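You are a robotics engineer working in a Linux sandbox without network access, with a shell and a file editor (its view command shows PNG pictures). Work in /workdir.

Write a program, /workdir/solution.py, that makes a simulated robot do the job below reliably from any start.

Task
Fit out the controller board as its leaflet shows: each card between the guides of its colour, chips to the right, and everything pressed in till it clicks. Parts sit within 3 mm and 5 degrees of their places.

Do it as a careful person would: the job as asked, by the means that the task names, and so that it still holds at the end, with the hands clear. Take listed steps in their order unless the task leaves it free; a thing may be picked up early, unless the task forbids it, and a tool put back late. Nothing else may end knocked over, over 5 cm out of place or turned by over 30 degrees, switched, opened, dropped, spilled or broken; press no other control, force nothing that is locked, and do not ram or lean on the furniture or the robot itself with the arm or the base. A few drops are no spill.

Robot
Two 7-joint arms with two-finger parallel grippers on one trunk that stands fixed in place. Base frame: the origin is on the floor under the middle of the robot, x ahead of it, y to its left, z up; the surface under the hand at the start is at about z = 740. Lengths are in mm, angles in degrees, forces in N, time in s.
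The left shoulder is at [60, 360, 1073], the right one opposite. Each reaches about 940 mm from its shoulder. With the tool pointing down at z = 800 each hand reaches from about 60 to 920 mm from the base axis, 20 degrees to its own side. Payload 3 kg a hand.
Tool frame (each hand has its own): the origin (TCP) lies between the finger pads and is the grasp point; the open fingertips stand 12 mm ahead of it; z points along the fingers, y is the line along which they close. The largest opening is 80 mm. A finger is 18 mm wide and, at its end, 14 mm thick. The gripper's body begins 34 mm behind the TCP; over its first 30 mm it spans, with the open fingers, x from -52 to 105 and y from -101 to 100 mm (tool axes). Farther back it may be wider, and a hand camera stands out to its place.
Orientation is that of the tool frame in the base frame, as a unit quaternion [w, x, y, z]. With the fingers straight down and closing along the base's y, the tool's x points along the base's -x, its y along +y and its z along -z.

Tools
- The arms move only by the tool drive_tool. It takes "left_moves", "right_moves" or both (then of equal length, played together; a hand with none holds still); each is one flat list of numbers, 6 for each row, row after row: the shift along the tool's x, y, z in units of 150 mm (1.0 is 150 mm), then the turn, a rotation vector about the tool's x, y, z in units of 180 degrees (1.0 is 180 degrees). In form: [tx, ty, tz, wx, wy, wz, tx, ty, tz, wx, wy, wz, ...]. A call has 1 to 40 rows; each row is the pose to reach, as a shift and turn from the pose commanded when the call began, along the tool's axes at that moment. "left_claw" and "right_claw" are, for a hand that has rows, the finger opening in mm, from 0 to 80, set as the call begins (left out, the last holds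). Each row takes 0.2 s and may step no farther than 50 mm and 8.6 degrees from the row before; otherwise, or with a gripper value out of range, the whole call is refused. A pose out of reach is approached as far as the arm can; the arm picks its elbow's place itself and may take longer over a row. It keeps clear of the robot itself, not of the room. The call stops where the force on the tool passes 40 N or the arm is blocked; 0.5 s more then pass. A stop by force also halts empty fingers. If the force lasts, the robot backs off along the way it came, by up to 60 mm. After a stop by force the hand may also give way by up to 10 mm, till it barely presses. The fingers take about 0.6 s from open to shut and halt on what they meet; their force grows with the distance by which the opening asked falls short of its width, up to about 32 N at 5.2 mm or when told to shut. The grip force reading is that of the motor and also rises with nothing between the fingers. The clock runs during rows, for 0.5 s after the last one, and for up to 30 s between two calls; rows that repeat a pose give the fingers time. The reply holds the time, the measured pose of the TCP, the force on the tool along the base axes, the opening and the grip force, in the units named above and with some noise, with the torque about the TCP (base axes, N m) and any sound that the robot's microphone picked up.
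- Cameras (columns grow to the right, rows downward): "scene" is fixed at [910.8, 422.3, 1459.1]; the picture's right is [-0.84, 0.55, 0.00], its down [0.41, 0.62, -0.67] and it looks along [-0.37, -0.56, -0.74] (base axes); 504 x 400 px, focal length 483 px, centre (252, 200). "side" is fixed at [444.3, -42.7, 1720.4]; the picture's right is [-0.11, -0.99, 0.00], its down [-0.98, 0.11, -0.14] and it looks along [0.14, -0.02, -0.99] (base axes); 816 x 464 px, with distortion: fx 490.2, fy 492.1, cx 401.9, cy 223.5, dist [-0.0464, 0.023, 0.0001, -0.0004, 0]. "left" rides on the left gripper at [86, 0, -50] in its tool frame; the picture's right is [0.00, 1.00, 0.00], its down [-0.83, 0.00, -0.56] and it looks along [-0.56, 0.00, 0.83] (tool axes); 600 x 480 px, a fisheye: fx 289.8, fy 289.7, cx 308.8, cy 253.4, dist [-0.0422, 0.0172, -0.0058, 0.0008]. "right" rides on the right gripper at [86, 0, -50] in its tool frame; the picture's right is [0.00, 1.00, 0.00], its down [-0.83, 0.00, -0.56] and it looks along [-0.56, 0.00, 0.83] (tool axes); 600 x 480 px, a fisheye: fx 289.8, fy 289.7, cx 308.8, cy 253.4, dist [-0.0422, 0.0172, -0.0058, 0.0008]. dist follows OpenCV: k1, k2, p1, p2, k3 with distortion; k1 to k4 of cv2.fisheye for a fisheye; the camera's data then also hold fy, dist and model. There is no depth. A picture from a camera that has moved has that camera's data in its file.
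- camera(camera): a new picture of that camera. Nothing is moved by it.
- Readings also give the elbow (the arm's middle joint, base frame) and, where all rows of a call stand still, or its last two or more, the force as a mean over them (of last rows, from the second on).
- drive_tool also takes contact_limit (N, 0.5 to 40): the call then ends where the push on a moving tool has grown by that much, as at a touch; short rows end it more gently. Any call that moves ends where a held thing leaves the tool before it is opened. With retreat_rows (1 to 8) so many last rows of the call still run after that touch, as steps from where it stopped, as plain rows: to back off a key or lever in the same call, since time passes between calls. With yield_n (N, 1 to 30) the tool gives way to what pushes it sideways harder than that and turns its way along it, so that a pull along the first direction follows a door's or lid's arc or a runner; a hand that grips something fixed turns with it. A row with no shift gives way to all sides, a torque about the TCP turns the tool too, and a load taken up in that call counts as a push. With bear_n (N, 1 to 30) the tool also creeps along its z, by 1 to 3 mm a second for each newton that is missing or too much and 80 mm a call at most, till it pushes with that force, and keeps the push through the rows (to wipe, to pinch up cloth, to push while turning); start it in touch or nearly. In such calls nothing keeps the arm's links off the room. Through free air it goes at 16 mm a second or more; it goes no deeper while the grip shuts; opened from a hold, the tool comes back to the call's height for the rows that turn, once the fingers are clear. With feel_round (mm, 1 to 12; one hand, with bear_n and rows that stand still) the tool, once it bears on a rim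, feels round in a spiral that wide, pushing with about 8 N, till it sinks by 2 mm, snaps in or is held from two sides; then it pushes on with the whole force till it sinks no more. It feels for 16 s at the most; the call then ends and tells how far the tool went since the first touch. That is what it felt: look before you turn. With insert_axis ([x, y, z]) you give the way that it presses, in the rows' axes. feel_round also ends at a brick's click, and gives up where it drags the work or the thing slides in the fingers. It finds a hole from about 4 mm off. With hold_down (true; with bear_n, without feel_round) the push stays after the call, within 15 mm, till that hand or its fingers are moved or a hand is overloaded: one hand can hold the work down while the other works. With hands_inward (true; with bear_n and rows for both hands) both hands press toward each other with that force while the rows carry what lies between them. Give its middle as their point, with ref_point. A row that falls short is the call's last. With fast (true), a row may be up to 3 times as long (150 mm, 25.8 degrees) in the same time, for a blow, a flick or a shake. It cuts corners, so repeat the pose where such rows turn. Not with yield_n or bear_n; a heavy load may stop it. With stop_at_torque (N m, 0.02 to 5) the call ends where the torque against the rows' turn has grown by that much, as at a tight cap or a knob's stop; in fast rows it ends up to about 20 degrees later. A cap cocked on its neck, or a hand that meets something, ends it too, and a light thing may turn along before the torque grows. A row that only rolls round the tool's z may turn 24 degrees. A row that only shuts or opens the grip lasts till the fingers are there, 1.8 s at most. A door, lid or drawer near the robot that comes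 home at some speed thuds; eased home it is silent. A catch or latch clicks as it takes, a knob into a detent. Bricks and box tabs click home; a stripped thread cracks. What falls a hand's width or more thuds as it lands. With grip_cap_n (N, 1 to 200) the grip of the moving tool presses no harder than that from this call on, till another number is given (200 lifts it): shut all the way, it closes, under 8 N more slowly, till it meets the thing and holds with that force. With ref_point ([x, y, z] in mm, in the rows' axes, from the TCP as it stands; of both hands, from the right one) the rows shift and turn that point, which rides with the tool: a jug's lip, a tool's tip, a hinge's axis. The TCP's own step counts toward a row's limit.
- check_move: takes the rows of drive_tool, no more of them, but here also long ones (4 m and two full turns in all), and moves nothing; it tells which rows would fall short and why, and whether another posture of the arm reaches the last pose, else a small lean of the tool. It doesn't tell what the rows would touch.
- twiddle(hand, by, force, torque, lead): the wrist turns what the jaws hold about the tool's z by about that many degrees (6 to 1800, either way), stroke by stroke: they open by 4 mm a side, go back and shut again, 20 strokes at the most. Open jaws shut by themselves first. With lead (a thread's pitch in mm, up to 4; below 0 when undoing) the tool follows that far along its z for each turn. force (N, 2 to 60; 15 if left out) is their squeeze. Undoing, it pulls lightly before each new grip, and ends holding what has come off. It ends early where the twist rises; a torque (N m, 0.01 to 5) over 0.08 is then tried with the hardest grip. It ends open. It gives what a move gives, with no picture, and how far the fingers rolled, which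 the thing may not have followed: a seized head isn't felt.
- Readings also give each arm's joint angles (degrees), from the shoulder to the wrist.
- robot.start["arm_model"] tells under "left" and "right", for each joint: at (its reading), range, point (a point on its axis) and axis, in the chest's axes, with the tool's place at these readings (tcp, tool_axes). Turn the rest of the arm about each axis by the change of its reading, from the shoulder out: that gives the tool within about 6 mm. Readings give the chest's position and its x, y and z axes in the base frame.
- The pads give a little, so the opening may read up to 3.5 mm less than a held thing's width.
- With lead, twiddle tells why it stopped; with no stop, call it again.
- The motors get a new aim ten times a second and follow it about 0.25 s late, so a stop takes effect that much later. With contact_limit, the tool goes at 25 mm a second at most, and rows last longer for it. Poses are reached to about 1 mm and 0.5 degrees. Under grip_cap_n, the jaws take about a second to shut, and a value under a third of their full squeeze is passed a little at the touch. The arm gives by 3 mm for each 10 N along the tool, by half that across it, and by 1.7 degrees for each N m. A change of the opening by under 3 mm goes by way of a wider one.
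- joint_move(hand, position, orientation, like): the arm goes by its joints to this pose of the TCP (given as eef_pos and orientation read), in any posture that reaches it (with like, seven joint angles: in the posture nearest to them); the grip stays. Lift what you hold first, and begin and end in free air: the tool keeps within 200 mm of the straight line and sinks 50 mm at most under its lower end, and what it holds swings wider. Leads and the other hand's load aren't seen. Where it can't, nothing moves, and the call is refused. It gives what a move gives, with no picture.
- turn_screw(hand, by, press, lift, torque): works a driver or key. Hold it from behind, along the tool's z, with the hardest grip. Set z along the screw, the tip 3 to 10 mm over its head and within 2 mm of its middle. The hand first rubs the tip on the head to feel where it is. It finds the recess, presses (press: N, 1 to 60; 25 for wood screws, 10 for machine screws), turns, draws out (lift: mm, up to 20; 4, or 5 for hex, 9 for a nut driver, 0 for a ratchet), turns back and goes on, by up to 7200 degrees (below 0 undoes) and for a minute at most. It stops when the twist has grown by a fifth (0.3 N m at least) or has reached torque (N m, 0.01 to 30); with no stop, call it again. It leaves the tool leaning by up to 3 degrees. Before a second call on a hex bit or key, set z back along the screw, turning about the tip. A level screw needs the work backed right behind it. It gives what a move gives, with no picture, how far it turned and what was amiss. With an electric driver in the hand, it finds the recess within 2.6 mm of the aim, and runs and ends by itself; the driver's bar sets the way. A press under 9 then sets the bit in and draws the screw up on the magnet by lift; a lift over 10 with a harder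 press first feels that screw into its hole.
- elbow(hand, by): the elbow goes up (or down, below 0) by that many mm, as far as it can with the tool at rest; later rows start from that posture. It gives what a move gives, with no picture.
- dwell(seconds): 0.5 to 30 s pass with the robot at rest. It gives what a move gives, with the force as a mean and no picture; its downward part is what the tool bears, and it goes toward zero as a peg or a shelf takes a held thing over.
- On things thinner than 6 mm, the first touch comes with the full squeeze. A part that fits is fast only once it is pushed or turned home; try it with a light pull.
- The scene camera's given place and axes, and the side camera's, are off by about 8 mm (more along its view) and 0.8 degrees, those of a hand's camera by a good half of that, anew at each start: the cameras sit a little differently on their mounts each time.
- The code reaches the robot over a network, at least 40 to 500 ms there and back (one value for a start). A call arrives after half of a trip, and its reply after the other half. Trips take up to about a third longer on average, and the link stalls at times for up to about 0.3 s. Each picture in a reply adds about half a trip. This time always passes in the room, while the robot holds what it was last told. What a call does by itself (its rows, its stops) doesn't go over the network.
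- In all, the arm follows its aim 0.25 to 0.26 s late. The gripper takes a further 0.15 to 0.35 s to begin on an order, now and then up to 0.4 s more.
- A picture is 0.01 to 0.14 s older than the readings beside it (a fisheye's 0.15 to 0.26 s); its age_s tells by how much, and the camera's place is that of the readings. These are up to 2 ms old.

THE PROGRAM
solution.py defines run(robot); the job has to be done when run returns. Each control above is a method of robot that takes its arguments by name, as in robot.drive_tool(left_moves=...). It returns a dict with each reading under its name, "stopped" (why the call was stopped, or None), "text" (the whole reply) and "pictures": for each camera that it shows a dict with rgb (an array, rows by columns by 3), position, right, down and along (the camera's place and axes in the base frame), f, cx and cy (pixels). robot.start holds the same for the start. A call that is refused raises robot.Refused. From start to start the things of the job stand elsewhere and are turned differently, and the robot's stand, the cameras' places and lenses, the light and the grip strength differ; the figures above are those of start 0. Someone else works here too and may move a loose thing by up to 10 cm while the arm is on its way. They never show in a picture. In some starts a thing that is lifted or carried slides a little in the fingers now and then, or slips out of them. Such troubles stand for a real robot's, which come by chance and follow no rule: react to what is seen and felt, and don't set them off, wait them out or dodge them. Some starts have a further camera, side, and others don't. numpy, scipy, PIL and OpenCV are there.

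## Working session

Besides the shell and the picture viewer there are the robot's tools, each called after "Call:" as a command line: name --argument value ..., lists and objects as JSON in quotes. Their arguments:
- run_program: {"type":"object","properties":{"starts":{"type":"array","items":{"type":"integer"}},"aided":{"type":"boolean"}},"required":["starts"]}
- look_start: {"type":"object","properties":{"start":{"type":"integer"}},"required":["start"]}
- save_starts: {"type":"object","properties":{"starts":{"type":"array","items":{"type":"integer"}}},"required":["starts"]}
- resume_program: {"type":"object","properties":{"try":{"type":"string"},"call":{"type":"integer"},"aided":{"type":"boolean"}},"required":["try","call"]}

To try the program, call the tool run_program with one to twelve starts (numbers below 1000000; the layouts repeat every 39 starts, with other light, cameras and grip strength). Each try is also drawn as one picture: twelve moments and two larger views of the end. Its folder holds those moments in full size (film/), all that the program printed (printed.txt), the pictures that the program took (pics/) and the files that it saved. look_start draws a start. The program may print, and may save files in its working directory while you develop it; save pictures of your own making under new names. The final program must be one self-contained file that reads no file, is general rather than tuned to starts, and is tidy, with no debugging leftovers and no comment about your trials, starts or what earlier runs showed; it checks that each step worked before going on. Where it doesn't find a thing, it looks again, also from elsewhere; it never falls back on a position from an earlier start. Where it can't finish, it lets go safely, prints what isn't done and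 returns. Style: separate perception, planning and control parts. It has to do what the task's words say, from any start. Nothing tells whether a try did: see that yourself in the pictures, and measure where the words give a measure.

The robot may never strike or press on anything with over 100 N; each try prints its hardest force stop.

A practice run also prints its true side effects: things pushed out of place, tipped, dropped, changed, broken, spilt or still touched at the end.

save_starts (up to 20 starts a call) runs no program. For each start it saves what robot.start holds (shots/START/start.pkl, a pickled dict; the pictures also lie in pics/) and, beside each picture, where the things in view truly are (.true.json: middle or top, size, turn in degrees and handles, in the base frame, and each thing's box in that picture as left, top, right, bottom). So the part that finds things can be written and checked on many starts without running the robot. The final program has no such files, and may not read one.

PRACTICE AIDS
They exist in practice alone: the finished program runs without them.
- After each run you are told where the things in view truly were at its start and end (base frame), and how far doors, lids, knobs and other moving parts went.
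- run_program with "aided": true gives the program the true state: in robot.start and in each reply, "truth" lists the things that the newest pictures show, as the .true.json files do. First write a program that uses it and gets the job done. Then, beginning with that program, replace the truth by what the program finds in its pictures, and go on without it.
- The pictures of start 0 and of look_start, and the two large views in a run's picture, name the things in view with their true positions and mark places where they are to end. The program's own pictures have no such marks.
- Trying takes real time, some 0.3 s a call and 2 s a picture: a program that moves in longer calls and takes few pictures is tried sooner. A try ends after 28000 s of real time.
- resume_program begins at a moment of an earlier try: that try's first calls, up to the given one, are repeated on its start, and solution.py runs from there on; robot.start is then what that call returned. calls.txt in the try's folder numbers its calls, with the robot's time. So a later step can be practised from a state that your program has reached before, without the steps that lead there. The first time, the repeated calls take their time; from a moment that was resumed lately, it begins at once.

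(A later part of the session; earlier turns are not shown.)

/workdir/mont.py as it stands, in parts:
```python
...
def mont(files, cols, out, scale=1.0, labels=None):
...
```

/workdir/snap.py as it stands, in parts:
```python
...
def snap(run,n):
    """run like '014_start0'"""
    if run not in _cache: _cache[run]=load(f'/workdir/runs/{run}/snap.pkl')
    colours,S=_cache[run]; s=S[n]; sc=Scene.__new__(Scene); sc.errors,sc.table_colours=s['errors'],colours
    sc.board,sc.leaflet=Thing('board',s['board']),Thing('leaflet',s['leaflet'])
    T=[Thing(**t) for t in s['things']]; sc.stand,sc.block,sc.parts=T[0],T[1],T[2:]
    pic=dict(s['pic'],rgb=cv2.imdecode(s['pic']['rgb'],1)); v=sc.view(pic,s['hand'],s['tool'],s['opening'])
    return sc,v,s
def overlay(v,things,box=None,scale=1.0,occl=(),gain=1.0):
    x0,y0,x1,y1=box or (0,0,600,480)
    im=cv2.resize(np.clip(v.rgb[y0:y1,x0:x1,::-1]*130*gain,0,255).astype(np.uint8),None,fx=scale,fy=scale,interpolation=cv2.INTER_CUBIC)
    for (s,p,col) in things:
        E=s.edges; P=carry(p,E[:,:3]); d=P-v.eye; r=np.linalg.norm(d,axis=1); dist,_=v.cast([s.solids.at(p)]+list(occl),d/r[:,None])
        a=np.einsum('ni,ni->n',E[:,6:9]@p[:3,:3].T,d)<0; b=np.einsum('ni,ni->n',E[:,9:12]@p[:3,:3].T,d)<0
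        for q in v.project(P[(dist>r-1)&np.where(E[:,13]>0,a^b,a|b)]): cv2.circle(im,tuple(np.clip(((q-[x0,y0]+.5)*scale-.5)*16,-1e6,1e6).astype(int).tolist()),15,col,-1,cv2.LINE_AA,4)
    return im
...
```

Call:
run_program --starts '[469,470,471,474,477,478,479,480,481,482,484,485]' --aided true

```text
start 469: the program did not end by itself; ended at 342 s after 191 calls; force stops 0; side effects: none; picture: runs/018_start469/film.png
truly, at the start (base frame, mm): white circuit card middle [574.0, 144.0, 787.0], turned -108.0 degrees; red circuit card middle [551.0, 74.0, 787.0], turned -108.0 degrees; yellow circuit card middle [596.0, 211.0, 787.0], turned -108.0 degrees; green circuit card middle [562.0, 108.0, 787.0], turned -108.0 degrees; blue circuit card middle [585.0, 177.0, 787.0], turned -108.0 degrees; relay middle [740.0, -292.0, 762.0], turned -79.0 degrees; blade fuse middle [627.0, -421.0, 744.0], turned -140.0 degrees; relay middle [558.0, 12.0, 762.0], turned 93.0 degrees; blade fuse middle [654.0, -319.0, 744.0], turned 83.0 degrees; green loop plug middle [453.0, -18.0, 759.0], turned 31.0 degrees; orange loop plug middle [599.0, -236.0, 759.0], turned 25.0 degrees; capacitor middle [503.0, -199.0, 763.0], turned -60.0 degrees; memory cell middle [717.0, -242.0, 757.0], turned -164.0 degrees; card stand middle [574.0, 146.0, 753.0], turned -108.0 degrees; parts block middle [575.0, -118.0, 747.0], turned -90.0 degrees
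truly, at the end (base frame, mm): white circuit card middle [738.0, 135.0, 797.0], turned -90.0 degrees; red circuit card middle [738.0, 97.0, 797.0], turned -90.0 degrees; yellow circuit card middle [738.0, 61.0, 797.0], turned -90.0 degrees; green circuit card middle [738.0, 25.0, 797.0], turned -90.0 degrees; blue circuit card middle [738.0, -11.0, 797.0], turned -90.0 degrees; relay middle [763.0, -105.0, 777.0], turned 90.0 degrees; blade fuse middle [627.0, -421.0, 744.0], turned -140.0 degrees; relay middle [763.0, -58.0, 777.0], turned -90.0 degrees; blade fuse middle [654.0, -319.0, 744.0], turned 83.0 degrees; green loop plug middle [453.0, -18.0, 759.0], turned 31.0 degrees; orange loop plug middle [599.0, -236.0, 759.0], turned 25.0 degrees; capacitor middle [503.0, -199.0, 763.0], turned -60.0 degrees; memory cell middle [749.0, -126.0, 763.0], turned -84.0 degrees; parts block middle [575.0, -118.0, 747.0], turned -90.0 degrees; controller leaflet middle [936.0, 13.0, 873.0], turned -93.0 degrees; card stand middle [574.0, 146.0, 753.0], turned -108.0 degrees
Trying again, as the memory cell has left the fingers.

start 470: the program ran to its end; ended at 592 s after 301 calls; force stops 0; side effects: none; picture: runs/018_start470/film.png
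truly, at the start (base frame, mm): white circuit card middle [555.0, 98.0, 787.0], turned -90.0 degrees; red circuit card middle [555.0, 25.0, 787.0], turned -90.0 degrees; yellow circuit card middle [555.0, 169.0, 787.0], turned -90.0 degrees; green circuit card middle [555.0, 61.0, 787.0], turned -90.0 degrees; blue circuit card middle [555.0, 133.0, 787.0], turned -90.0 degrees; relay middle [452.0, -50.0, 762.0], turned 14.0 degrees; blade fuse middle [524.0, -153.0, 744.0], turned 82.0 degrees; relay middle [521.0, -87.0, 762.0], turned 44.0 degrees; blade fuse middle [619.0, -101.0, 744.0], turned -88.0 degrees; green loop plug middle [585.0, -366.0, 759.0], turned -104.0 degrees; orange loop plug middle [630.0, -238.0, 759.0], turned 50.0 degrees; capacitor middle [760.0, -249.0, 763.0], turned -154.0 degrees; memory cell middle [676.0, -252.0, 757.0], turned -7.0 degrees; card stand middle [555.0, 100.0, 753.0], turned -90.0 degrees; controller leaflet middle [931.0, -20.0, 873.0], turned -93.0 degrees; parts block middle [575.0, -118.0, 747.0], turned -90.0 degrees
truly, at the end (base frame, mm): white circuit card middle [738.0, 135.0, 797.0], turned -90.0 degrees; red circuit card middle [738.0, 97.0, 797.0], turned -90.0 degrees; yellow circuit card middle [738.0, 61.0, 797.0], turned -90.0 degrees; green circuit card middle [505.0, -38.0, 746.0], turned -153.0 degrees; blue circuit card middle [555.0, 133.0, 787.0], turned -90.0 degrees; relay middle [452.0, -50.0, 762.0], turned 14.0 degrees; blade fuse middle [524.0, -153.0, 744.0], turned 82.0 degrees; relay middle [522.0, -89.0, 762.0], turned 40.0 degrees; blade fuse middle [619.0, -101.0, 744.0], turned -88.0 degrees; green loop plug middle [585.0, -366.0, 759.0], turned -104.0 degrees; orange loop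 plug middle [630.0, -238.0, 759.0], turned 50.0 degrees; capacitor middle [760.0, -249.0, 763.0], turned -154.0 degrees; memory cell middle [676.0, -252.0, 757.0], turned -7.0 degrees; force sensor middle [585.0, 525.0, 752.0], turned -90.0 degrees; stop button middle [665.0, 520.0, 752.0], turned -90.0 degrees; parts block middle [575.0, -118.0, 747.0], turned -90.0 degrees
Trying again, as the left arm was stopped on its way.
Trying again, as there is no way to take a green card to its place.
Trying again, as there is no way to take a green card to its place.
Trying again, as there is no way to take a green card to its place.
Trying again, as there is no way to take a green card to its place.
Trying again, as there is no way to take a green card to its place.
Trying again, as there is no way to take a green card to its place.
Trying again, as there is no way to take a green card to its place.
Trying again, as there is no way to take a green card to its place.
Trying again, as there is no way to take a green card to its place.
Trying again, as there is no way to take a green card to its place.
Trying again, as there is no way to take a green card to its place.
Trying again, as there is no way to take a green card to its place.
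Trying again, as there is no way to take a green card to its place.
Trying again, as there is no way to take a green card to its place.
Trying again, as there is no way to take a green card to its place.
Giving up, as too many tries failed.
Not done: green card, blue card, relay, relay, memory cell, capacitor, fuse, fuse, orange plug, green plug.
cpu 124 sim 592 calls 301

start 471: the program ran to its end; ended at 763 s after 393 calls; force stops 0; side effects: none; picture: runs/018_start471/film.png
truly, at the start (base frame, mm): white circuit card middle [560.0, 77.0, 787.0], turned -96.0 degrees; red circuit card middle [552.0, 4.0, 787.0], turned -96.0 degrees; yellow circuit card middle [567.0, 147.0, 787.0], turned -96.0 degrees; green circuit card middle [556.0, 40.0, 787.0], turned -96.0 degrees; blue circuit card middle [564.0, 111.0, 787.0], turned -96.0 degrees; relay middle [773.0, -211.0, 750.0], turned -22.0 degrees; blade fuse middle [855.0, -265.0, 744.0], turned -83.0 degrees; relay middle [507.0, -291.0, 762.0], turned 150.0 degrees; blade fuse middle [702.0, -265.0, 744.0], turned -179.0 degrees; green loop plug middle [387.0, -134.0, 759.0], turned 67.0 degrees; orange loop plug middle [811.0, -332.0, 759.0], turned 80.0 degrees; capacitor middle [459.0, -82.0, 763.0], turned 109.0 degrees; memory cell middle [763.0, -286.0, 757.0], turned -98.0 degrees; card stand middle [560.0, 79.0, 753.0], turned -96.0 degrees; parts block middle [575.0, -119.0, 747.0], turned -90.0 degrees; controller leaflet middle [939.0, -10.0, 873.0], turned -90.0 degrees
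truly, at the end (base frame, mm): white circuit card middle [738.0, 134.0, 797.0], turned -90.0 degrees; red circuit card middle [738.0, 97.0, 797.0], turned -90.0 degrees; yellow circuit card middle [738.0, 61.0, 797.0], turned -90.0 degrees; green circuit card middle [738.0, 25.0, 797.0], turned -90.0 degrees; blue circuit card middle [738.0, -11.0, 797.0], turned -90.0 degrees; relay middle [763.0, -105.0, 777.0], turned -90.0 degrees; blade fuse middle [714.0, -105.0, 770.0], turned 90.0 degrees; relay middle [763.0, -58.0, 777.0], turned 90.0 degrees; blade fuse middle [714.0, -58.0, 770.0], turned -90.0 degrees; green loop plug middle [666.0, -50.0, 775.0], turned 90.0 degrees; orange loop plug middle [665.0, -108.0, 774.0], turned -90.0 degrees; capacitor middle [760.0, -153.0, 776.0], turned -109.0 degrees; memory cell middle [695.0, -153.0, 770.0], turned 110.0 degrees; force sensor middle [585.0, 525.0, 752.0], turned -90.0 degrees; stop button middle [665.0, 520.0, 752.0], turned -90.0 degrees; parts block middle [575.0, -116.0, 747.0], turned -90.0 degrees
All parts have clicked home.
cpu 141 sim 763 calls 393

start 474: the program ran to its end; ended at 622 s after 328 calls; force stops 0; side effects: none; picture: runs/018_start474/film.png
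truly, at the start (base frame, mm): white circuit card middle [564.0, 161.0, 787.0], turned -103.0 degrees; red circuit card middle [548.0, 89.0, 787.0], turned -103.0 degrees; yellow circuit card middle [580.0, 230.0, 787.0], turned -103.0 degrees; green circuit card middle [556.0, 124.0, 787.0], turned -103.0 degrees; blue circuit card middle [572.0, 195.0, 787.0], turned -103.0 degrees; relay middle [472.0, 76.0, 762.0], turned 175.0 degrees; blade fuse middle [444.0, -201.0, 744.0], turned 167.0 degrees; relay middle [689.0, -303.0, 762.0], turned -49.0 degrees; blade fuse middle [558.0, -354.0, 744.0], turned -56.0 degrees; green loop plug middle [485.0, -147.0, 759.0], turned -78.0 degrees; orange loop plug middle [602.0, 8.0, 759.0], turned 139.0 degrees; capacitor middle [595.0, -291.0, 763.0], turned -141.0 degrees; memory cell middle [678.0, -235.0, 757.0], turned -43.0 degrees; parts block middle [575.0, -118.0, 747.0], turned -90.0 degrees; card stand middle [565.0, 163.0, 753.0], turned -103.0 degrees
truly, at the end (base frame, mm): white circuit card middle [738.0, 135.0, 797.0], turned -90.0 degrees; red circuit card middle [738.0, 97.0, 797.0], turned -90.0 degrees; yellow circuit card middle [738.0, 61.0, 797.0], turned -90.0 degrees; green circuit card middle [738.0, 25.0, 797.0], turned -90.0 degrees; blue circuit card middle [738.0, -11.0, 797.0], turned -90.0 degrees; relay middle [763.0, -104.0, 777.0], turned 90.0 degrees; blade fuse middle [714.0, -105.0, 770.0], turned 90.0 degrees; relay middle [763.0, -58.0, 777.0], turned 90.0 degrees; blade fuse middle [714.0, -58.0, 770.0], turned -90.0 degrees; green loop plug middle [665.0, -50.0, 774.0], turned 90.0 degrees; orange loop plug middle [665.0, -107.0, 774.0], turned 90.0 degrees; capacitor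 middle [760.0, -153.0, 776.0], turned 163.0 degrees; memory cell middle [695.0, -153.0, 770.0], turned 130.0 degrees; force sensor middle [585.0, 525.0, 752.0], turned -90.0 degrees; stop button middle [665.0, 520.0, 752.0], turned -90.0 degrees; parts block middle [575.0, -118.0, 747.0], turned -90.0 degrees
All parts have clicked home.
cpu 123 sim 622 calls 328

start 477: the program ran to its end; ended at 692 s after 369 calls; force stops 0; side effects: none; picture: runs/018_start477/film.png
truly, at the start (base frame, mm): white circuit card middle [554.0, 118.0, 787.0], turned -90.0 degrees; red circuit card middle [555.0, 44.0, 787.0], turned -90.0 degrees; yellow circuit card middle [554.0, 188.0, 787.0], turned -90.0 degrees; green circuit card middle [555.0, 80.0, 787.0], turned -90.0 degrees; blue circuit card middle [554.0, 152.0, 787.0], turned -90.0 degrees; relay middle [447.0, 232.0, 762.0], turned 114.0 degrees; blade fuse middle [566.0, -353.0, 744.0], turned -86.0 degrees; relay middle [491.0, -121.0, 762.0], turned 22.0 degrees; blade fuse middle [528.0, -15.0, 744.0], turned 144.0 degrees; green loop plug middle [462.0, -34.0, 759.0], turned 21.0 degrees; orange loop plug middle [504.0, -208.0, 759.0], turned 79.0 degrees; capacitor middle [810.0, -273.0, 763.0], turned 150.0 degrees; memory cell middle [662.0, -251.0, 757.0], turned 4.0 degrees; card stand middle [554.0, 120.0, 753.0], turned -90.0 degrees; parts block middle [575.0, -119.0, 747.0], turned -90.0 degrees
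truly, at the end (base frame, mm): white circuit card middle [738.0, 134.0, 797.0], turned -90.0 degrees; red circuit card middle [738.0, 97.0, 797.0], turned -90.0 degrees; yellow circuit card middle [738.0, 61.0, 797.0], turned -90.0 degrees; green circuit card middle [738.0, 25.0, 797.0], turned -90.0 degrees; blue circuit card middle [738.0, -11.0, 797.0], turned -90.0 degrees; relay middle [763.0, -58.0, 777.0], turned 90.0 degrees; blade fuse middle [714.0, -58.0, 770.0], turned -90.0 degrees; relay middle [763.0, -105.0, 777.0], turned 90.0 degrees; blade fuse middle [714.0, -105.0, 770.0], turned -90.0 degrees; green loop plug middle [665.0, -50.0, 774.0], turned -90.0 degrees; orange loop plug middle [665.0, -108.0, 774.0], turned -90.0 degrees; capacitor middle [760.0, -153.0, 776.0], turned -125.0 degrees; memory cell middle [695.0, -153.0, 770.0], turned -144.0 degrees; force sensor middle [585.0, 525.0, 752.0], turned -90.0 degrees; stop button middle [665.0, 520.0, 752.0], turned -90.0 degrees; parts block middle [575.0, -119.0, 747.0], turned -90.0 degrees
All parts have clicked home.
cpu 129 sim 692 calls 369

start 478: the program ran to its end; ended at 436 s after 286 calls; force stops 0; side effects: none; picture: runs/018_start478/film.png
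truly, at the start (base frame, mm): white circuit card middle [567.0, 76.0, 787.0], turned -84.0 degrees; red circuit card middle [574.0, 3.0, 787.0], turned -84.0 degrees; yellow circuit card middle [560.0, 146.0, 787.0], turned -84.0 degrees; green circuit card middle [571.0, 38.0, 787.0], turned -84.0 degrees; blue circuit card middle [563.0, 110.0, 787.0], turned -84.0 degrees; relay middle [483.0, -61.0, 762.0], turned 7.0 degrees; blade fuse middle [623.0, -382.0, 744.0], turned -55.0 degrees; relay middle [709.0, 228.0, 762.0], turned -26.0 degrees; blade fuse middle [727.0, -325.0, 744.0], turned 43.0 degrees; green loop plug middle [562.0, -423.0, 759.0], turned 130.0 degrees; orange loop plug middle [433.0, 1.0, 759.0], turned 84.0 degrees; capacitor middle [439.0, -200.0, 763.0], turned -114.0 degrees; memory cell middle [783.0, -298.0, 757.0], turned 14.0 degrees; card stand middle [567.0, 78.0, 753.0], turned -84.0 degrees; parts block middle [575.0, -169.0, 747.0], turned -90.0 degrees
truly, at the end (base frame, mm): white circuit card middle [738.0, 84.0, 797.0], turned -90.0 degrees; red circuit card middle [738.0, 47.0, 797.0], turned -90.0 degrees; yellow circuit card middle [738.0, 11.0, 797.0], turned -90.0 degrees; green circuit card middle [738.0, -25.0, 797.0], turned -90.0 degrees; blue circuit card middle [738.0, -61.0, 797.0], turned -90.0 degrees; relay middle [763.0, -108.0, 777.0], turned -90.0 degrees; blade fuse middle [623.0, -382.0, 744.0], turned -55.0 degrees; relay middle [709.0, 228.0, 762.0], turned -26.0 degrees; blade fuse middle [727.0, -325.0, 744.0], turned 43.0 degrees; green loop plug middle [562.0, -423.0, 759.0], turned 130.0 degrees; orange loop plug middle [433.0, 1.0, 759.0], turned 84.0 degrees; capacitor middle [439.0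, -200.0, 763.0], turned -114.0 degrees; memory cell middle [783.0, -298.0, 757.0], turned 14.0 degrees; force sensor middle [585.0, 475.0, 752.0], turned -90.0 degrees; stop button middle [665.0, 470.0, 752.0], turned -90.0 degrees; parts block middle [575.0, -169.0, 747.0], turned -90.0 degrees
Trying again, as there is no way to take a relay to its place.
Trying again, as there is no way to take a relay to its place.
Trying again, as there is no way to take a relay to its place.
Trying again, as there is no way to take a relay to its place.
Trying again, as there is no way to take a relay to its place.
Trying again, as there is no way to take a relay to its place.
Trying again, as there is no way to take a relay to its place.
Trying again, as there is no way to take a relay to its place.
Trying again, as there is no way to take a relay to its place.
Trying again, as there is no way to take a relay to its place.
Trying again, as there is no way to take a relay to its place.
Trying again, as there is no way to take a relay to its place.
Trying again, as there is no way to take a relay to its place.
Trying again, as there is no way to take a relay to its place.
Trying again, as there is no way to take a relay to its place.
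Trying again, as there is no way to take a relay to its place.
Giving up, as too many tries failed.
Not done: relay, memory cell, capacitor, fuse, fuse, orange plug, green plug.
cpu 116 sim 436 calls 286

start 479: the program ran to its end; ended at 715 s after 414 calls; force stops 0; side effects: none; picture: runs/018_start479/film.png
truly, at the start (base frame, mm): white circuit card middle [556.0, 146.0, 787.0], turned -89.0 degrees; red circuit card middle [557.0, 73.0, 787.0], turned -89.0 degrees; yellow circuit card middle [554.0, 217.0, 787.0], turned -89.0 degrees; green circuit card middle [556.0, 109.0, 787.0], turned -89.0 degrees; blue circuit card middle [555.0, 181.0, 787.0], turned -89.0 degrees; relay middle [517.0, -71.0, 762.0], turned -149.0 degrees; blade fuse middle [589.0, -247.0, 744.0], turned 101.0 degrees; relay middle [718.0, 270.0, 762.0], turned 177.0 degrees; blade fuse middle [625.0, 3.0, 747.0], turned 0.0 degrees; green loop plug middle [480.0, -138.0, 759.0], turned 174.0 degrees; orange loop plug middle [544.0, 15.0, 759.0], turned 85.0 degrees; capacitor middle [648.0, -270.0, 763.0], turned 40.0 degrees; memory cell middle [490.0, -247.0, 757.0], turned -7.0 degrees; card stand middle [556.0, 148.0, 753.0], turned -89.0 degrees; parts block middle [575.0, -118.0, 747.0], turned -90.0 degrees
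truly, at the end (base frame, mm): white circuit card middle [738.0, 135.0, 797.0], turned -90.0 degrees; red circuit card middle [738.0, 97.0, 797.0], turned -90.0 degrees; yellow circuit card middle [738.0, 61.0, 797.0], turned -90.0 degrees; green circuit card middle [738.0, 25.0, 797.0], turned -90.0 degrees; blue circuit card middle [738.0, -11.0, 797.0], turned -90.0 degrees; relay middle [763.0, -58.0, 777.0], turned -90.0 degrees; blade fuse middle [714.0, -58.0, 770.0], turned 90.0 degrees; relay middle [764.0, -105.0, 777.0], turned -90.0 degrees; blade fuse middle [714.0, -105.0, 770.0], turned 90.0 degrees; green loop plug middle [665.0, -49.0, 774.0], turned 90.0 degrees; orange loop plug middle [665.0, -108.0, 774.0], turned 90.0 degrees; capacitor middle [760.0, -153.0, 776.0], turned 92.0 degrees; memory cell middle [695.0, -153.0, 770.0], turned 178.0 degrees; force sensor middle [585.0, 525.0, 752.0], turned -90.0 degrees; stop button middle [665.0, 520.0, 752.0], turned -90.0 degrees; parts block middle [575.0, -117.0, 747.0], turned -90.0 degrees
Trying again, as the left arm was stopped on its way.
All parts have clicked home.
cpu 143 sim 715 calls 413

start 480: the program ran to its end; ended at 660 s after 373 calls; force stops 0; side effects: none; picture: runs/018_start480/film.png
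truly, at the start (base frame, mm): white circuit card middle [528.0, 132.0, 787.0], turned -97.0 degrees; red circuit card middle [519.0, 59.0, 787.0], turned -97.0 degrees; yellow circuit card middle [536.0, 202.0, 787.0], turned -97.0 degrees; green circuit card middle [523.0, 95.0, 787.0], turned -97.0 degrees; blue circuit card middle [532.0, 167.0, 787.0], turned -97.0 degrees; relay middle [460.0, 10.0, 762.0], turned -103.0 degrees; blade fuse middle [688.0, -190.0, 749.0], turned 90.0 degrees; relay middle [446.0, -225.0, 762.0], turned -59.0 degrees; blade fuse middle [636.0, -22.0, 750.0], turned 8.0 degrees; green loop plug middle [718.0, -308.0, 759.0], turned 9.0 degrees; orange loop plug middle [595.0, -229.0, 759.0], turned -129.0 degrees; capacitor middle [764.0, -372.0, 763.0], turned 68.0 degrees; memory cell middle [571.0, -269.0, 757.0], turned 94.0 degrees; card stand middle [528.0, 134.0, 753.0], turned -97.0 degrees; parts block middle [575.0, -118.0, 747.0], turned -90.0 degrees
truly, at the end (base frame, mm): white circuit card middle [738.0, 135.0, 797.0], turned -90.0 degrees; red circuit card middle [738.0, 97.0, 797.0], turned -90.0 degrees; yellow circuit card middle [738.0, 61.0, 797.0], turned -90.0 degrees; green circuit card middle [738.0, 25.0, 797.0], turned -90.0 degrees; blue circuit card middle [738.0, -11.0, 797.0], turned -90.0 degrees; relay middle [763.0, -58.0, 777.0], turned 90.0 degrees; blade fuse middle [715.0, -105.0, 770.0], turned 90.0 degrees; relay middle [763.0, -104.0, 777.0], turned 90.0 degrees; blade fuse middle [714.0, -58.0, 770.0], turned -90.0 degrees; green loop plug middle [665.0, -50.0, 774.0], turned -90.0 degrees; orange loop plug middle [665.0, -108.0, 774.0], turned -90.0 degrees; capacitor middle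 [760.0, -153.0, 776.0], turned 106.0 degrees; memory cell middle [695.0, -153.0, 770.0], turned -167.0 degrees; force sensor middle [585.0, 525.0, 752.0], turned -90.0 degrees; stop button middle [665.0, 520.0, 752.0], turned -90.0 degrees; parts block middle [574.0, -116.0, 747.0], turned -90.0 degrees
All parts have clicked home.
cpu 129 sim 660 calls 373

start 481: the program ran to its end; ended at 841 s after 428 calls; force stops 0; side effects: none; picture: runs/018_start481/film.png
truly, at the start (base frame, mm): white circuit card middle [625.0, 13.0, 787.0], turned -90.0 degrees; red circuit card middle [625.0, -61.0, 787.0], turned -90.0 degrees; yellow circuit card middle [625.0, 83.0, 787.0], turned -90.0 degrees; green circuit card middle [625.0, -25.0, 787.0], turned -90.0 degrees; blue circuit card middle [625.0, 47.0, 787.0], turned -90.0 degrees; relay middle [476.0, -233.0, 762.0], turned 56.0 degrees; blade fuse middle [837.0, -356.0, 744.0], turned 61.0 degrees; relay middle [511.0, -89.0, 762.0], turned -152.0 degrees; blade fuse middle [664.0, -117.0, 744.0], turned -127.0 degrees; green loop plug middle [532.0, -176.0, 759.0], turned -152.0 degrees; orange loop plug middle [595.0, -353.0, 759.0], turned -172.0 degrees; capacitor middle [729.0, -405.0, 763.0], turned -72.0 degrees; memory cell middle [547.0, -438.0, 757.0], turned -32.0 degrees; card stand middle [625.0, 15.0, 753.0], turned -90.0 degrees; parts block middle [625.0, -219.0, 747.0], turned -90.0 degrees
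truly, at the end (base frame, mm): white circuit card middle [788.0, 34.0, 797.0], turned -90.0 degrees; red circuit card middle [733.0, -20.0, 786.0], turned -84.0 degrees; yellow circuit card middle [888.0, 138.0, 748.0], turned -45.0 degrees; green circuit card middle [619.0, -95.0, 746.0], turned -99.0 degrees; blue circuit card middle [1039.0, 34.0, 751.0], turned 160.0 degrees; relay middle [476.0, -233.0, 762.0], turned 56.0 degrees; blade fuse middle [837.0, -356.0, 744.0], turned 61.0 degrees; relay middle [511.0, -89.0, 762.0], turned -152.0 degrees; blade fuse middle [670.0, -133.0, 744.0], turned -123.0 degrees; green loop plug middle [532.0, -176.0, 759.0], turned -152.0 degrees; orange loop plug middle [595.0, -353.0, 759.0], turned -172.0 degrees; capacitor middle [729.0, -405.0, 763.0], turned -72.0 degrees; memory cell middle [547.0, -438.0, 757.0], turned -32.0 degrees; force sensor middle [635.0, 425.0, 752.0], turned -90.0 degrees; parts block middle [625.0, -219.0, 747.0], turned -90.0 degrees; stop button middle [715.0, 420.0, 752.0], turned -90.0 degrees
Trying again, as the red card did not go in.
Trying again, as something is no longer where it was.
Trying again, as something is no longer where it was.
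Trying again, as there is no way to take a yellow card to its place.
Trying again, as there is no way to take a yellow card to its place.
Trying again, as there is no way to take a yellow card to its place.
Trying again, as there is no way to take a yellow card to its place.
Trying again, as there is no way to take a yellow card to its place.
Trying again, as there is no way to take a yellow card to its place.
Trying again, as there is no way to take a yellow card to its place.
Trying again, as there is no way to take a yellow card to its place.
Trying again, as there is no way to take a yellow card to its place.
Trying again, as there is no way to take a yellow card to its place.
Trying again, as there is no way to take a yellow card to its place.
Trying again, as there is no way to take a yellow card to its place.
Trying again, as there is no way to take a yellow card to its place.
Trying again, as there is no way to take a yellow card to its place.
Giving up, as too many tries failed.
Not done: yellow card, green card, blue card, relay, relay, memory cell, capacitor, fuse, fuse, orange plug, green plug.
cpu 143 sim 841 calls 428

start 482: the program ran to its end; ended at 955 s after 472 calls; force stops 0; side effects: none; picture: runs/018_start482/film.png
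truly, at the start (base frame, mm): white circuit card middle [518.0, 30.0, 787.0], turned -90.0 degrees; red circuit card middle [518.0, -43.0, 787.0], turned -90.0 degrees; yellow circuit card middle [518.0, 101.0, 787.0], turned -90.0 degrees; green circuit card middle [518.0, -7.0, 787.0], turned -90.0 degrees; blue circuit card middle [518.0, 65.0, 787.0], turned -90.0 degrees; relay middle [595.0, -6.0, 762.0], turned -121.0 degrees; blade fuse middle [444.0, -70.0, 744.0], turned 85.0 degrees; relay middle [622.0, -167.0, 762.0], turned 104.0 degrees; blade fuse middle [777.0, -436.0, 744.0], turned -140.0 degrees; green loop plug middle [783.0, -330.0, 759.0], turned 12.0 degrees; orange loop plug middle [497.0, -243.0, 759.0], turned -16.0 degrees; capacitor middle [441.0, -193.0, 763.0], turned 147.0 degrees; memory cell middle [666.0, -383.0, 757.0], turned -115.0 degrees; card stand middle [518.0, 32.0, 753.0], turned -90.0 degrees; parts block middle [575.0, -168.0, 747.0], turned -90.0 degrees; controller leaflet middle [925.0, -93.0, 873.0], turned -89.0 degrees
truly, at the end (base frame, mm): white circuit card middle [738.0, 85.0, 797.0], turned -90.0 degrees; red circuit card middle [738.0, 47.0, 797.0], turned -90.0 degrees; yellow circuit card middle [738.0, 11.0, 797.0], turned -90.0 degrees; green circuit card middle [738.0, -25.0, 797.0], turned -90.0 degrees; blue circuit card middle [738.0, -61.0, 797.0], turned -90.0 degrees; relay middle [763.0, -109.0, 778.0], turned -90.0 degrees; blade fuse middle [714.0, -155.0, 770.0], turned -90.0 degrees; relay middle [763.0, -155.0, 777.0], turned 90.0 degrees; blade fuse middle [714.0, -108.0, 770.0], turned -90.0 degrees; green loop plug middle [665.0, -100.0, 774.0], turned -90.0 degrees; orange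 loop plug middle [665.0, -158.0, 774.0], turned -90.0 degrees; capacitor middle [760.0, -203.0, 776.0], turned 7.0 degrees; memory cell middle [695.0, -203.0, 770.0], turned -176.0 degrees; force sensor middle [585.0, 475.0, 752.0], turned -90.0 degrees; stop button middle [665.0, 470.0, 752.0], turned -90.0 degrees; parts block middle [575.0, -170.0, 747.0], turned -90.0 degrees
Trying again, as the right arm was stopped on its way.
Trying again, as the left arm was stopped on its way.
All parts have clicked home.
cpu 137 sim 955 calls 472

start 484: the program ran to its end; ended at 642 s after 366 calls; force stops 0; side effects: none; picture: runs/018_start484/film.png
truly, at the start (base frame, mm): white circuit card middle [563.0, 168.0, 787.0], turned -95.0 degrees; red circuit card middle [557.0, 95.0, 787.0], turned -95.0 degrees; yellow circuit card middle [568.0, 238.0, 787.0], turned -95.0 degrees; green circuit card middle [560.0, 130.0, 787.0], turned -95.0 degrees; blue circuit card middle [565.0, 202.0, 787.0], turned -95.0 degrees; relay middle [449.0, -43.0, 762.0], turned -163.0 degrees; blade fuse middle [628.0, -241.0, 744.0], turned 178.0 degrees; relay middle [476.0, 95.0, 762.0], turned -15.0 degrees; blade fuse middle [457.0, -263.0, 744.0], turned 166.0 degrees; green loop plug middle [636.0, -306.0, 759.0], turned 65.0 degrees; orange loop plug middle [788.0, -265.0, 759.0], turned 45.0 degrees; capacitor middle [458.0, -177.0, 763.0], turned 63.0 degrees; memory cell middle [565.0, -229.0, 757.0], turned -120.0 degrees; card stand middle [563.0, 170.0, 753.0], turned -95.0 degrees; parts block middle [575.0, -118.0, 747.0], turned -90.0 degrees; controller leaflet middle [935.0, 48.0, 873.0], turned -92.0 degrees
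truly, at the end (base frame, mm): white circuit card middle [738.0, 135.0, 797.0], turned -90.0 degrees; red circuit card middle [738.0, 97.0, 797.0], turned -90.0 degrees; yellow circuit card middle [738.0, 61.0, 797.0], turned -90.0 degrees; green circuit card middle [738.0, 25.0, 797.0], turned -90.0 degrees; blue circuit card middle [738.0, -11.0, 797.0], turned -90.0 degrees; relay middle [763.0, -105.0, 777.0], turned -90.0 degrees; blade fuse middle [714.0, -58.0, 770.0], turned -90.0 degrees; relay middle [763.0, -58.0, 777.0], turned -90.0 degrees; blade fuse middle [714.0, -105.0, 770.0], turned 90.0 degrees; green loop plug middle [665.0, -49.0, 774.0], turned -90.0 degrees; orange loop plug middle [665.0, -108.0, 774.0], turned 90.0 degrees; capacitor middle [761.0, -152.0, 777.0], turned 117.0 degrees; memory cell middle [695.0, -153.0, 770.0], turned -163.0 degrees; force sensor middle [585.0, 525.0, 752.0], turned -90.0 degrees; stop button middle [665.0, 520.0, 752.0], turned -90.0 degrees; card stand middle [563.0, 170.0, 753.0], turned -95.0 degrees
Trying again, as the left arm was stopped on its way.
All parts have clicked home.
cpu 123 sim 642 calls 366

start 485: the program ran to its end; ended at 1978 s after 974 calls; force stops 0; side effects: none; picture: runs/018_start485/film.png
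truly, at the start (base frame, mm): white circuit card middle [636.0, 87.0, 787.0], turned -90.0 degrees; red circuit card middle [636.0, 14.0, 787.0], turned -90.0 degrees; yellow circuit card middle [636.0, 158.0, 787.0], turned -90.0 degrees; green circuit card middle [636.0, 50.0, 787.0], turned -90.0 degrees; blue circuit card middle [636.0, 122.0, 787.0], turned -90.0 degrees; relay middle [576.0, 229.0, 762.0], turned -36.0 degrees; blade fuse middle [536.0, -66.0, 744.0], turned -107.0 degrees; relay middle [768.0, -270.0, 762.0], turned 97.0 degrees; blade fuse middle [595.0, -64.0, 744.0], turned 52.0 degrees; green loop plug middle [710.0, -387.0, 759.0], turned -164.0 degrees; orange loop plug middle [827.0, -307.0, 759.0], turned -16.0 degrees; capacitor middle [485.0, -252.0, 763.0], turned -51.0 degrees; memory cell middle [681.0, -298.0, 757.0], turned -155.0 degrees; card stand middle [636.0, 89.0, 753.0], turned -90.0 degrees; parts block middle [675.0, -119.0, 747.0], turned -90.0 degrees
truly, at the end (base frame, mm): white circuit card middle [838.0, 134.0, 797.0], turned -90.0 degrees; red circuit card middle [790.0, 77.0, 787.0], turned -69.0 degrees; yellow circuit card middle [1068.0, 292.0, 748.0], turned 66.0 degrees; green circuit card middle [479.0, -12.0, 746.0], turned -135.0 degrees; blue circuit card middle [964.0, 274.0, 746.0], turned -15.0 degrees; relay middle [863.0, -105.0, 784.0], turned 90.0 degrees; blade fuse middle [536.0, -66.0, 744.0], turned -107.0 degrees; relay middle [863.0, -58.0, 784.0], turned 90.0 degrees; blade fuse middle [595.0, -64.0, 744.0], turned 52.0 degrees; green loop plug middle [710.0, -387.0, 759.0], turned -164.0 degrees; orange loop plug middle [827.0, -307.0, 759.0], turned -16.0 degrees; capacitor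 middle [485.0, -252.0, 763.0], turned -51.0 degrees; memory cell middle [681.0, -298.0, 757.0], turned -155.0 degrees; force sensor middle [685.0, 525.0, 752.0], turned -90.0 degrees
Trying again, as the red card did not go in.
Trying again, as the red card did not go in.
Trying again, as something is no longer where it was.
Trying again, as the red card did not go in.
Trying again, as the red card did not go in.
Trying again, as the red card did not go in.
Trying again, as the red card did not go in.
Trying again, as the red card did not go in.
Trying again, as the red card did not go in.
Trying again, as the red card did not go in.
Trying again, as the red card did not go in.
Trying again, as the red card did not go in.
Trying again, as the red card did not go in.
Trying again, as the red card did not go in.
Trying again, as there is no way to take a yellow card to its place.
Trying again, as there is no way to take a yellow card to its place.
Trying again, as there is no way to take a yellow card to its place.
Trying again, as there is no way to take a yellow card to its place.
Trying again, as there is no way to take a yellow card to its place.
Trying again, as there is no way to take a yellow card to its place.
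Trying again, as there is no way to take a yellow card to its place.
Trying again, as there is no way to take a yellow card to its place.
Trying again, as there is no way to take a yellow card to its place.
Trying again, as there is no way to take a yellow card to its place.
Trying again, as there is no way to take a yellow card to its place.
Trying again, as there is no way to take a yellow card to its place.
Trying again, as there is no way to take a yellow card to its place.
Trying again, as there is no way to take a yellow card to its place.
Trying again, as there is no way to take a yellow card to its place.
Trying again, as there is no way to take a yellow card to its place.
Giving up, as too many tries failed.
Not done: yellow card, green card, blue card, relay, relay, memory cell, capacitor, fuse, fuse, orange plug, green plug.
cpu 330 sim 1978 calls 974
```

```bash
cd /workdir; ls runs/018_start469; tail -3 runs/018_start469/calls.txt; cat runs/018_start469/printed.txt | tail -5; sed -n 1,52p runs/018_start481/log.txt | cut -c1-165
```

```text
calls.txt
film
film.png
pics
printed.txt
solution.py
189 340.1 s joint_move
190 341.4 s dwell
191 341.7 s camera
Trying again, as the memory cell has left the fingers.
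SEEK v0-13  lost []
BOARD [770.4,-110.9] early [] errors [-2.8,-1.1,11.6,-0.3,0.5,0.4,3.9,-0.7,0.3,-0.1,-0.1,0.2]
PICK #45 white card [625.9,11.1,821.4] left w13 open22 tilt6 cost7.2
    #46 88s l drive [742.9,-49.3,860.] F[-0.2,1.2,0.3] w22.0 
    v14 track white card [-0.2,0.,-0.] [0.,0.,0.1] g0.92
    #52 98s l grope4 [625.9,11.5,829.9] F[0.6,-0.7,0.4] w22.0 
    #53 99s l drive [625.9,11.5,829.9] F[0.7,0.,-0.1] w12.1 
  PLACE #55 home tool[789.,34.1,840.] tilt5 rel27
    v15 TRUE [0.8,-0.3,0.1] tilt 1 vs 0
    #60 109s l grope3 [789.4,34.8,846.7] F[0.,0.3,0.1] w12.0 the force on the tool changed by as much as was as
    #61 112s l feel22/3 [789.,34.6,840.1] F[-0.4,-0.9,0.6] w12.0 first touch: [-0.4, -0.3, -0.8] heard: snap it sank and bears again, or is held from two sides
    #62 113s l drive [789.1,34.4,839.7] F[-0.4,-0.2,0.7] w27.3 
PICK #63 red card [625.6,-60.8,821.4] left w13 open22 tilt15 cost8.1
    #64 118s l drive [789.3,34.6,862.3] F[-1.,-0.6,0.4] w22.0 
    v16 track red card [0.2,-0.,-0.] [0.,-0.,-0.1] g0.73
    #69 125s l grope4 [625.2,-61.7,829.2] F[-0.5,-0.4,1.1] w22.0 
    #70 126s l drive [625.3,-61.6,829.2] F[0.2,1.5,0.4] w12.0 
  PLACE #72 home tool[788.2,-1.9,839.3] tilt15 rel19
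    #73 130s l joint [787.9,-2.6,936.3] F[-4.1,-0.5,-2.3] w12.9 heard: pop 
    #74 131s l dwell [787.9,-2.6,936.5] F[-4.8,-1.5,-2.6] w12.8 heard: snap 
    v17 TRUE [21.6,-2.8,-12.7] tilt 39 vs 0
    #77 133s l joint [788.5,-1.9,900.5] F[-3.3,-0.3,2.] w12.8 heard: thud 
    #78 134s l grope3 [787.4,-1.,901.3] F[-0.6,1.1,-1.7] w12.8 the force on the tool changed by as much as was as
    #79 139s l feel22/3 [783.,-3.1,859.] F[0.4,-0.5,1.6] w12.8 first touch: [-4.4, -1.5, -43.4] it sank and bears again, or is held from two sides
    #80 142s l grope12 [782.3,-2.8,894.4] F[-0.4,0.4,-0.8] w12.8 
    #82 145s l grope3 [787.8,-2.3,868.1] F[0.2,0.7,0.5] w12.7 the force on the tool changed by as much as was as
    #83 153s l feel22/4 [789.9,-1.9,843.9] F[0.6,-0.4,-0.4] w12.7 first touch: [2.1, 0.3, -23.8] it sank and bears again, or is held from two sides
    #84 156s l grope12 [789.6,-2.2,895.5] F[0.1,-0.6,0.3] w12.8 
    #86 161s l grope3 [789.3,-0.7,848.9] F[-0.1,0.6,0.3] w12.8 the force on the tool changed by as much as was as
    #87 175s l feel22/6 [791.2,4.,830.1] F[-0.2,-0.5,0.1] w12.8 first touch: [1.9, 5.0, -18.6] it sank and bears again, or is held from two sides
    #88 179s l grope12 [792.4,3.3,894.6] F[0.9,1.,-0.2] w12.8 
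!! #88 the red card did not go in
  PLACE #89 home tool[788.2,-1.9,839.3] tilt15 rel19
    v18 TRUE [32.,0.4,-46.8] tilt 91 vs 0
    #94 187s l grope3 [788.3,-1.9,849.] F[0.1,0.1,0.1] w12.8 the force on the tool changed by as much as was as
    #95 204s l feel22/3 [789.9,-3.4,848.6] F[1.8,0.7,7.7] w12.8 first touch: [2.2, -1.5, -0.2] 
    #96 207s l grope12 [790.1,-3.5,889.7] F[-0.6,-0.2,-0.2] w12.8 
    #98 211s l grope3 [788.,-1.3,848.8] F[0.1,-0.3,0.8] w12.8 the force on the tool changed by as much as was as
    #99 222s l feel22/4 [790.9,4.4,830.7] F[1.2,-0.9,-0.6] w12.7 first touch: [3.2, 5.2, -18.3] it sank and bears again, or is held from two sides
    #100 226s l grope12 [791.,4.,894.8] F[0.9,-0.5,-0.4] w12.8 heard: pop 
    #102 230s l grope3 [788.3,-2.7,849.] F[0.8,-0.4,0.3] w12.7 the force on the tool changed by as much as was as
    #103 239s l feel22/6 [786.6,-7.2,807.8] F[-0.3,-0.1,2.] w12.8 first touch: [-1.6, -4.4, -40.9] heard: snap it sank and bears again, or is held from two sides
    #104 240s l drive [786.8,-6.8,807.6] F[-0.2,-0.1,1.1] w18.4 heard: pop 
PICK #106 yellow card [626.,82.7,821.4] right w13 open22 tilt6 cost8.1
    #108 250s r drive [400.1,-390.,1040.] F[-0.7,-0.1,0.6] w22.2 
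    v19 track yellow card [-0.,-0.,0.] [-0.,0.,0.] g-0.20
    v19 LOST ['stand', 'yellow card', 'blue card']
!! #111 something is no longer where it was
SEEK v20-23 [('stand', '[708.6,85.1,762.6] up0.99'), ('yellow card', '[805.2,109.4,795.9] up0.12'), ('blue card', None)] lost ['blue card']
SEEK v24-37 [('blue card', None)] lost ['blue card']
PICK #168 yellow card [805.2,109.4,795.9] left w44 open58 tilt6 cost22.9
    #169 338s l drive [739.3,-48.3,859.8] F[-0.3,0.,0.4] w57.7 
```

View /workdir/runs/018_start481/film.png

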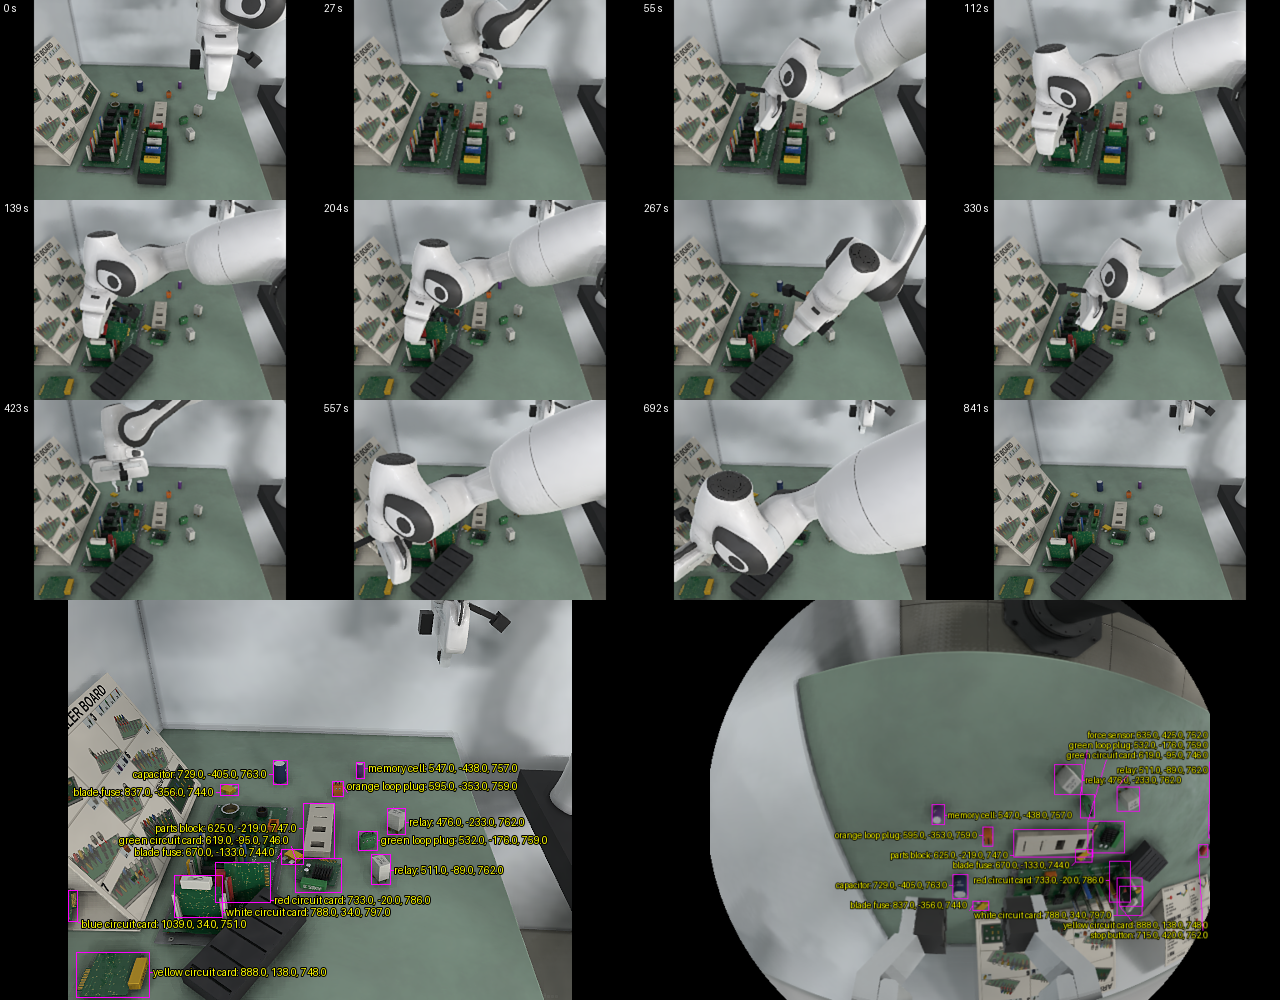

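```bash
cd /workdir && sed -n '/PICK.*red card/,+12p' runs/018_start485/log.txt | head -16 | cut -c1-150; grep -h "PICK.*red card" runs/01[58]_start*/log.txt | cut -c1-90; n=$(grep -A8 "PICK.*red card" runs/018_start485/log.txt | grep -o "v[0-9]* track" | head -1 | tr -dc 0-9); python snap.py 018_start481:16,17 018_start485:$n,$((n+1)) >/dev/null; python - <<EOF
from snap import *
ims=[overlay(snap(r,n)[1],[]) for r,n in (('018_start481',16),('018_start481',17),('018_start485',$n),('018_start485',$n+1))]
mont(ims,2,'v/a.png')
EOF
```

```text
PICK #125 red card [636.1,13.2,821.4] left w13 open22 tilt15 cost8.1
    #126 248s l drive [838.,134.5,863.5] F[0.2,0.8,0.6] w22.0 
    v22 track red card [-0.2,-0.4,-0.] [0.,-0.,-0.4] g0.67
    #131 256s l grope4 [635.7,11.8,829.7] F[0.2,0.5,0.] w22.0 
    #132 257s l drive [635.7,12.2,829.7] F[-0.2,1.6,1.] w12.3 
  PLACE #134 home tool[837.5,98.5,839.9] tilt15 rel19
    #135 262s l joint [836.7,97.5,936.8] F[-4.5,-2.1,-0.8] w12.8 heard: pop 
    v23 TRUE [20.2,-3.,-11.4] tilt 38 vs 1
    #138 265s l joint [837.5,98.,901.5] F[-4.6,-0.5,2.8] w12.7 heard: snap 
    #140 267s l grope3 [837.,98.3,902.7] F[-0.2,1.1,-1.4] w12.7 the force on the tool changed by as much as was as
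    #141 272s l feel22/3 [831.2,97.3,859.4] F[-0.8,0.2,-0.4] w12.7 first touch: [-6.1, -1.0, -43.5] heard: thud it sank and bears again, or is held fr
    #142 275s l grope12 [831.,97.1,895.] F[0.2,0.9,-0.2] w12.7 
    #144 279s l grope3 [837.4,99.6,868.7] F[0.,0.7,-0.5] w12.6 the force on the tool changed by as much as was as
PICK #65 red card [559.5,-0.4,821.4] left w13 open22 tilt3 cost7.7
PICK #65 red card [575.2,-10.8,821.4] left w13 open22 tilt3 cost7.7
PICK #66 red card [542.1,98.3,821.4] left w13 open22 tilt3 cost7.7
PICK #65 red card [584.7,6.1,821.4] left w13 open22 tilt6 cost7.9
PICK #66 red card [624.7,-10.,821.4] left w13 open22 tilt6 cost7.9
PICK #90 red card [604.6,15.7,821.4] left w13 open22 tilt15 cost8.1
PICK #61 red card [554.6,24.7,821.4] left w13 open22 tilt3 cost7.7
PICK #61 red card [552.,3.7,821.4] left w13 open22 tilt3 cost7.7
PICK #61 red card [547.7,88.8,821.4] left w13 open22 tilt3 cost7.7
PICK #62 red card [554.5,44.5,821.4] left w13 open22 tilt3 cost7.7
PICK #62 red card [574.5,2.5,821.4] left w13 open22 tilt3 cost7.7
PICK #61 red card [556.7,73.2,821.4] left w13 open22 tilt3 cost7.7
PICK #61 red card [518.6,59.,821.4] left w13 open22 tilt3 cost7.7
PICK #63 red card [625.6,-60.8,821.4] left w13 open22 tilt15 cost8.1
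PICK #61 red card [518.,-43.4,821.4] left w13 open22 tilt3 cost7.7
PICK #61 red card [556.6,95.1,821.4] left w13 open22 tilt3 cost7.7
PICK #125 red card [636.1,13.2,821.4] left w13 open22 tilt15 cost8.1
```

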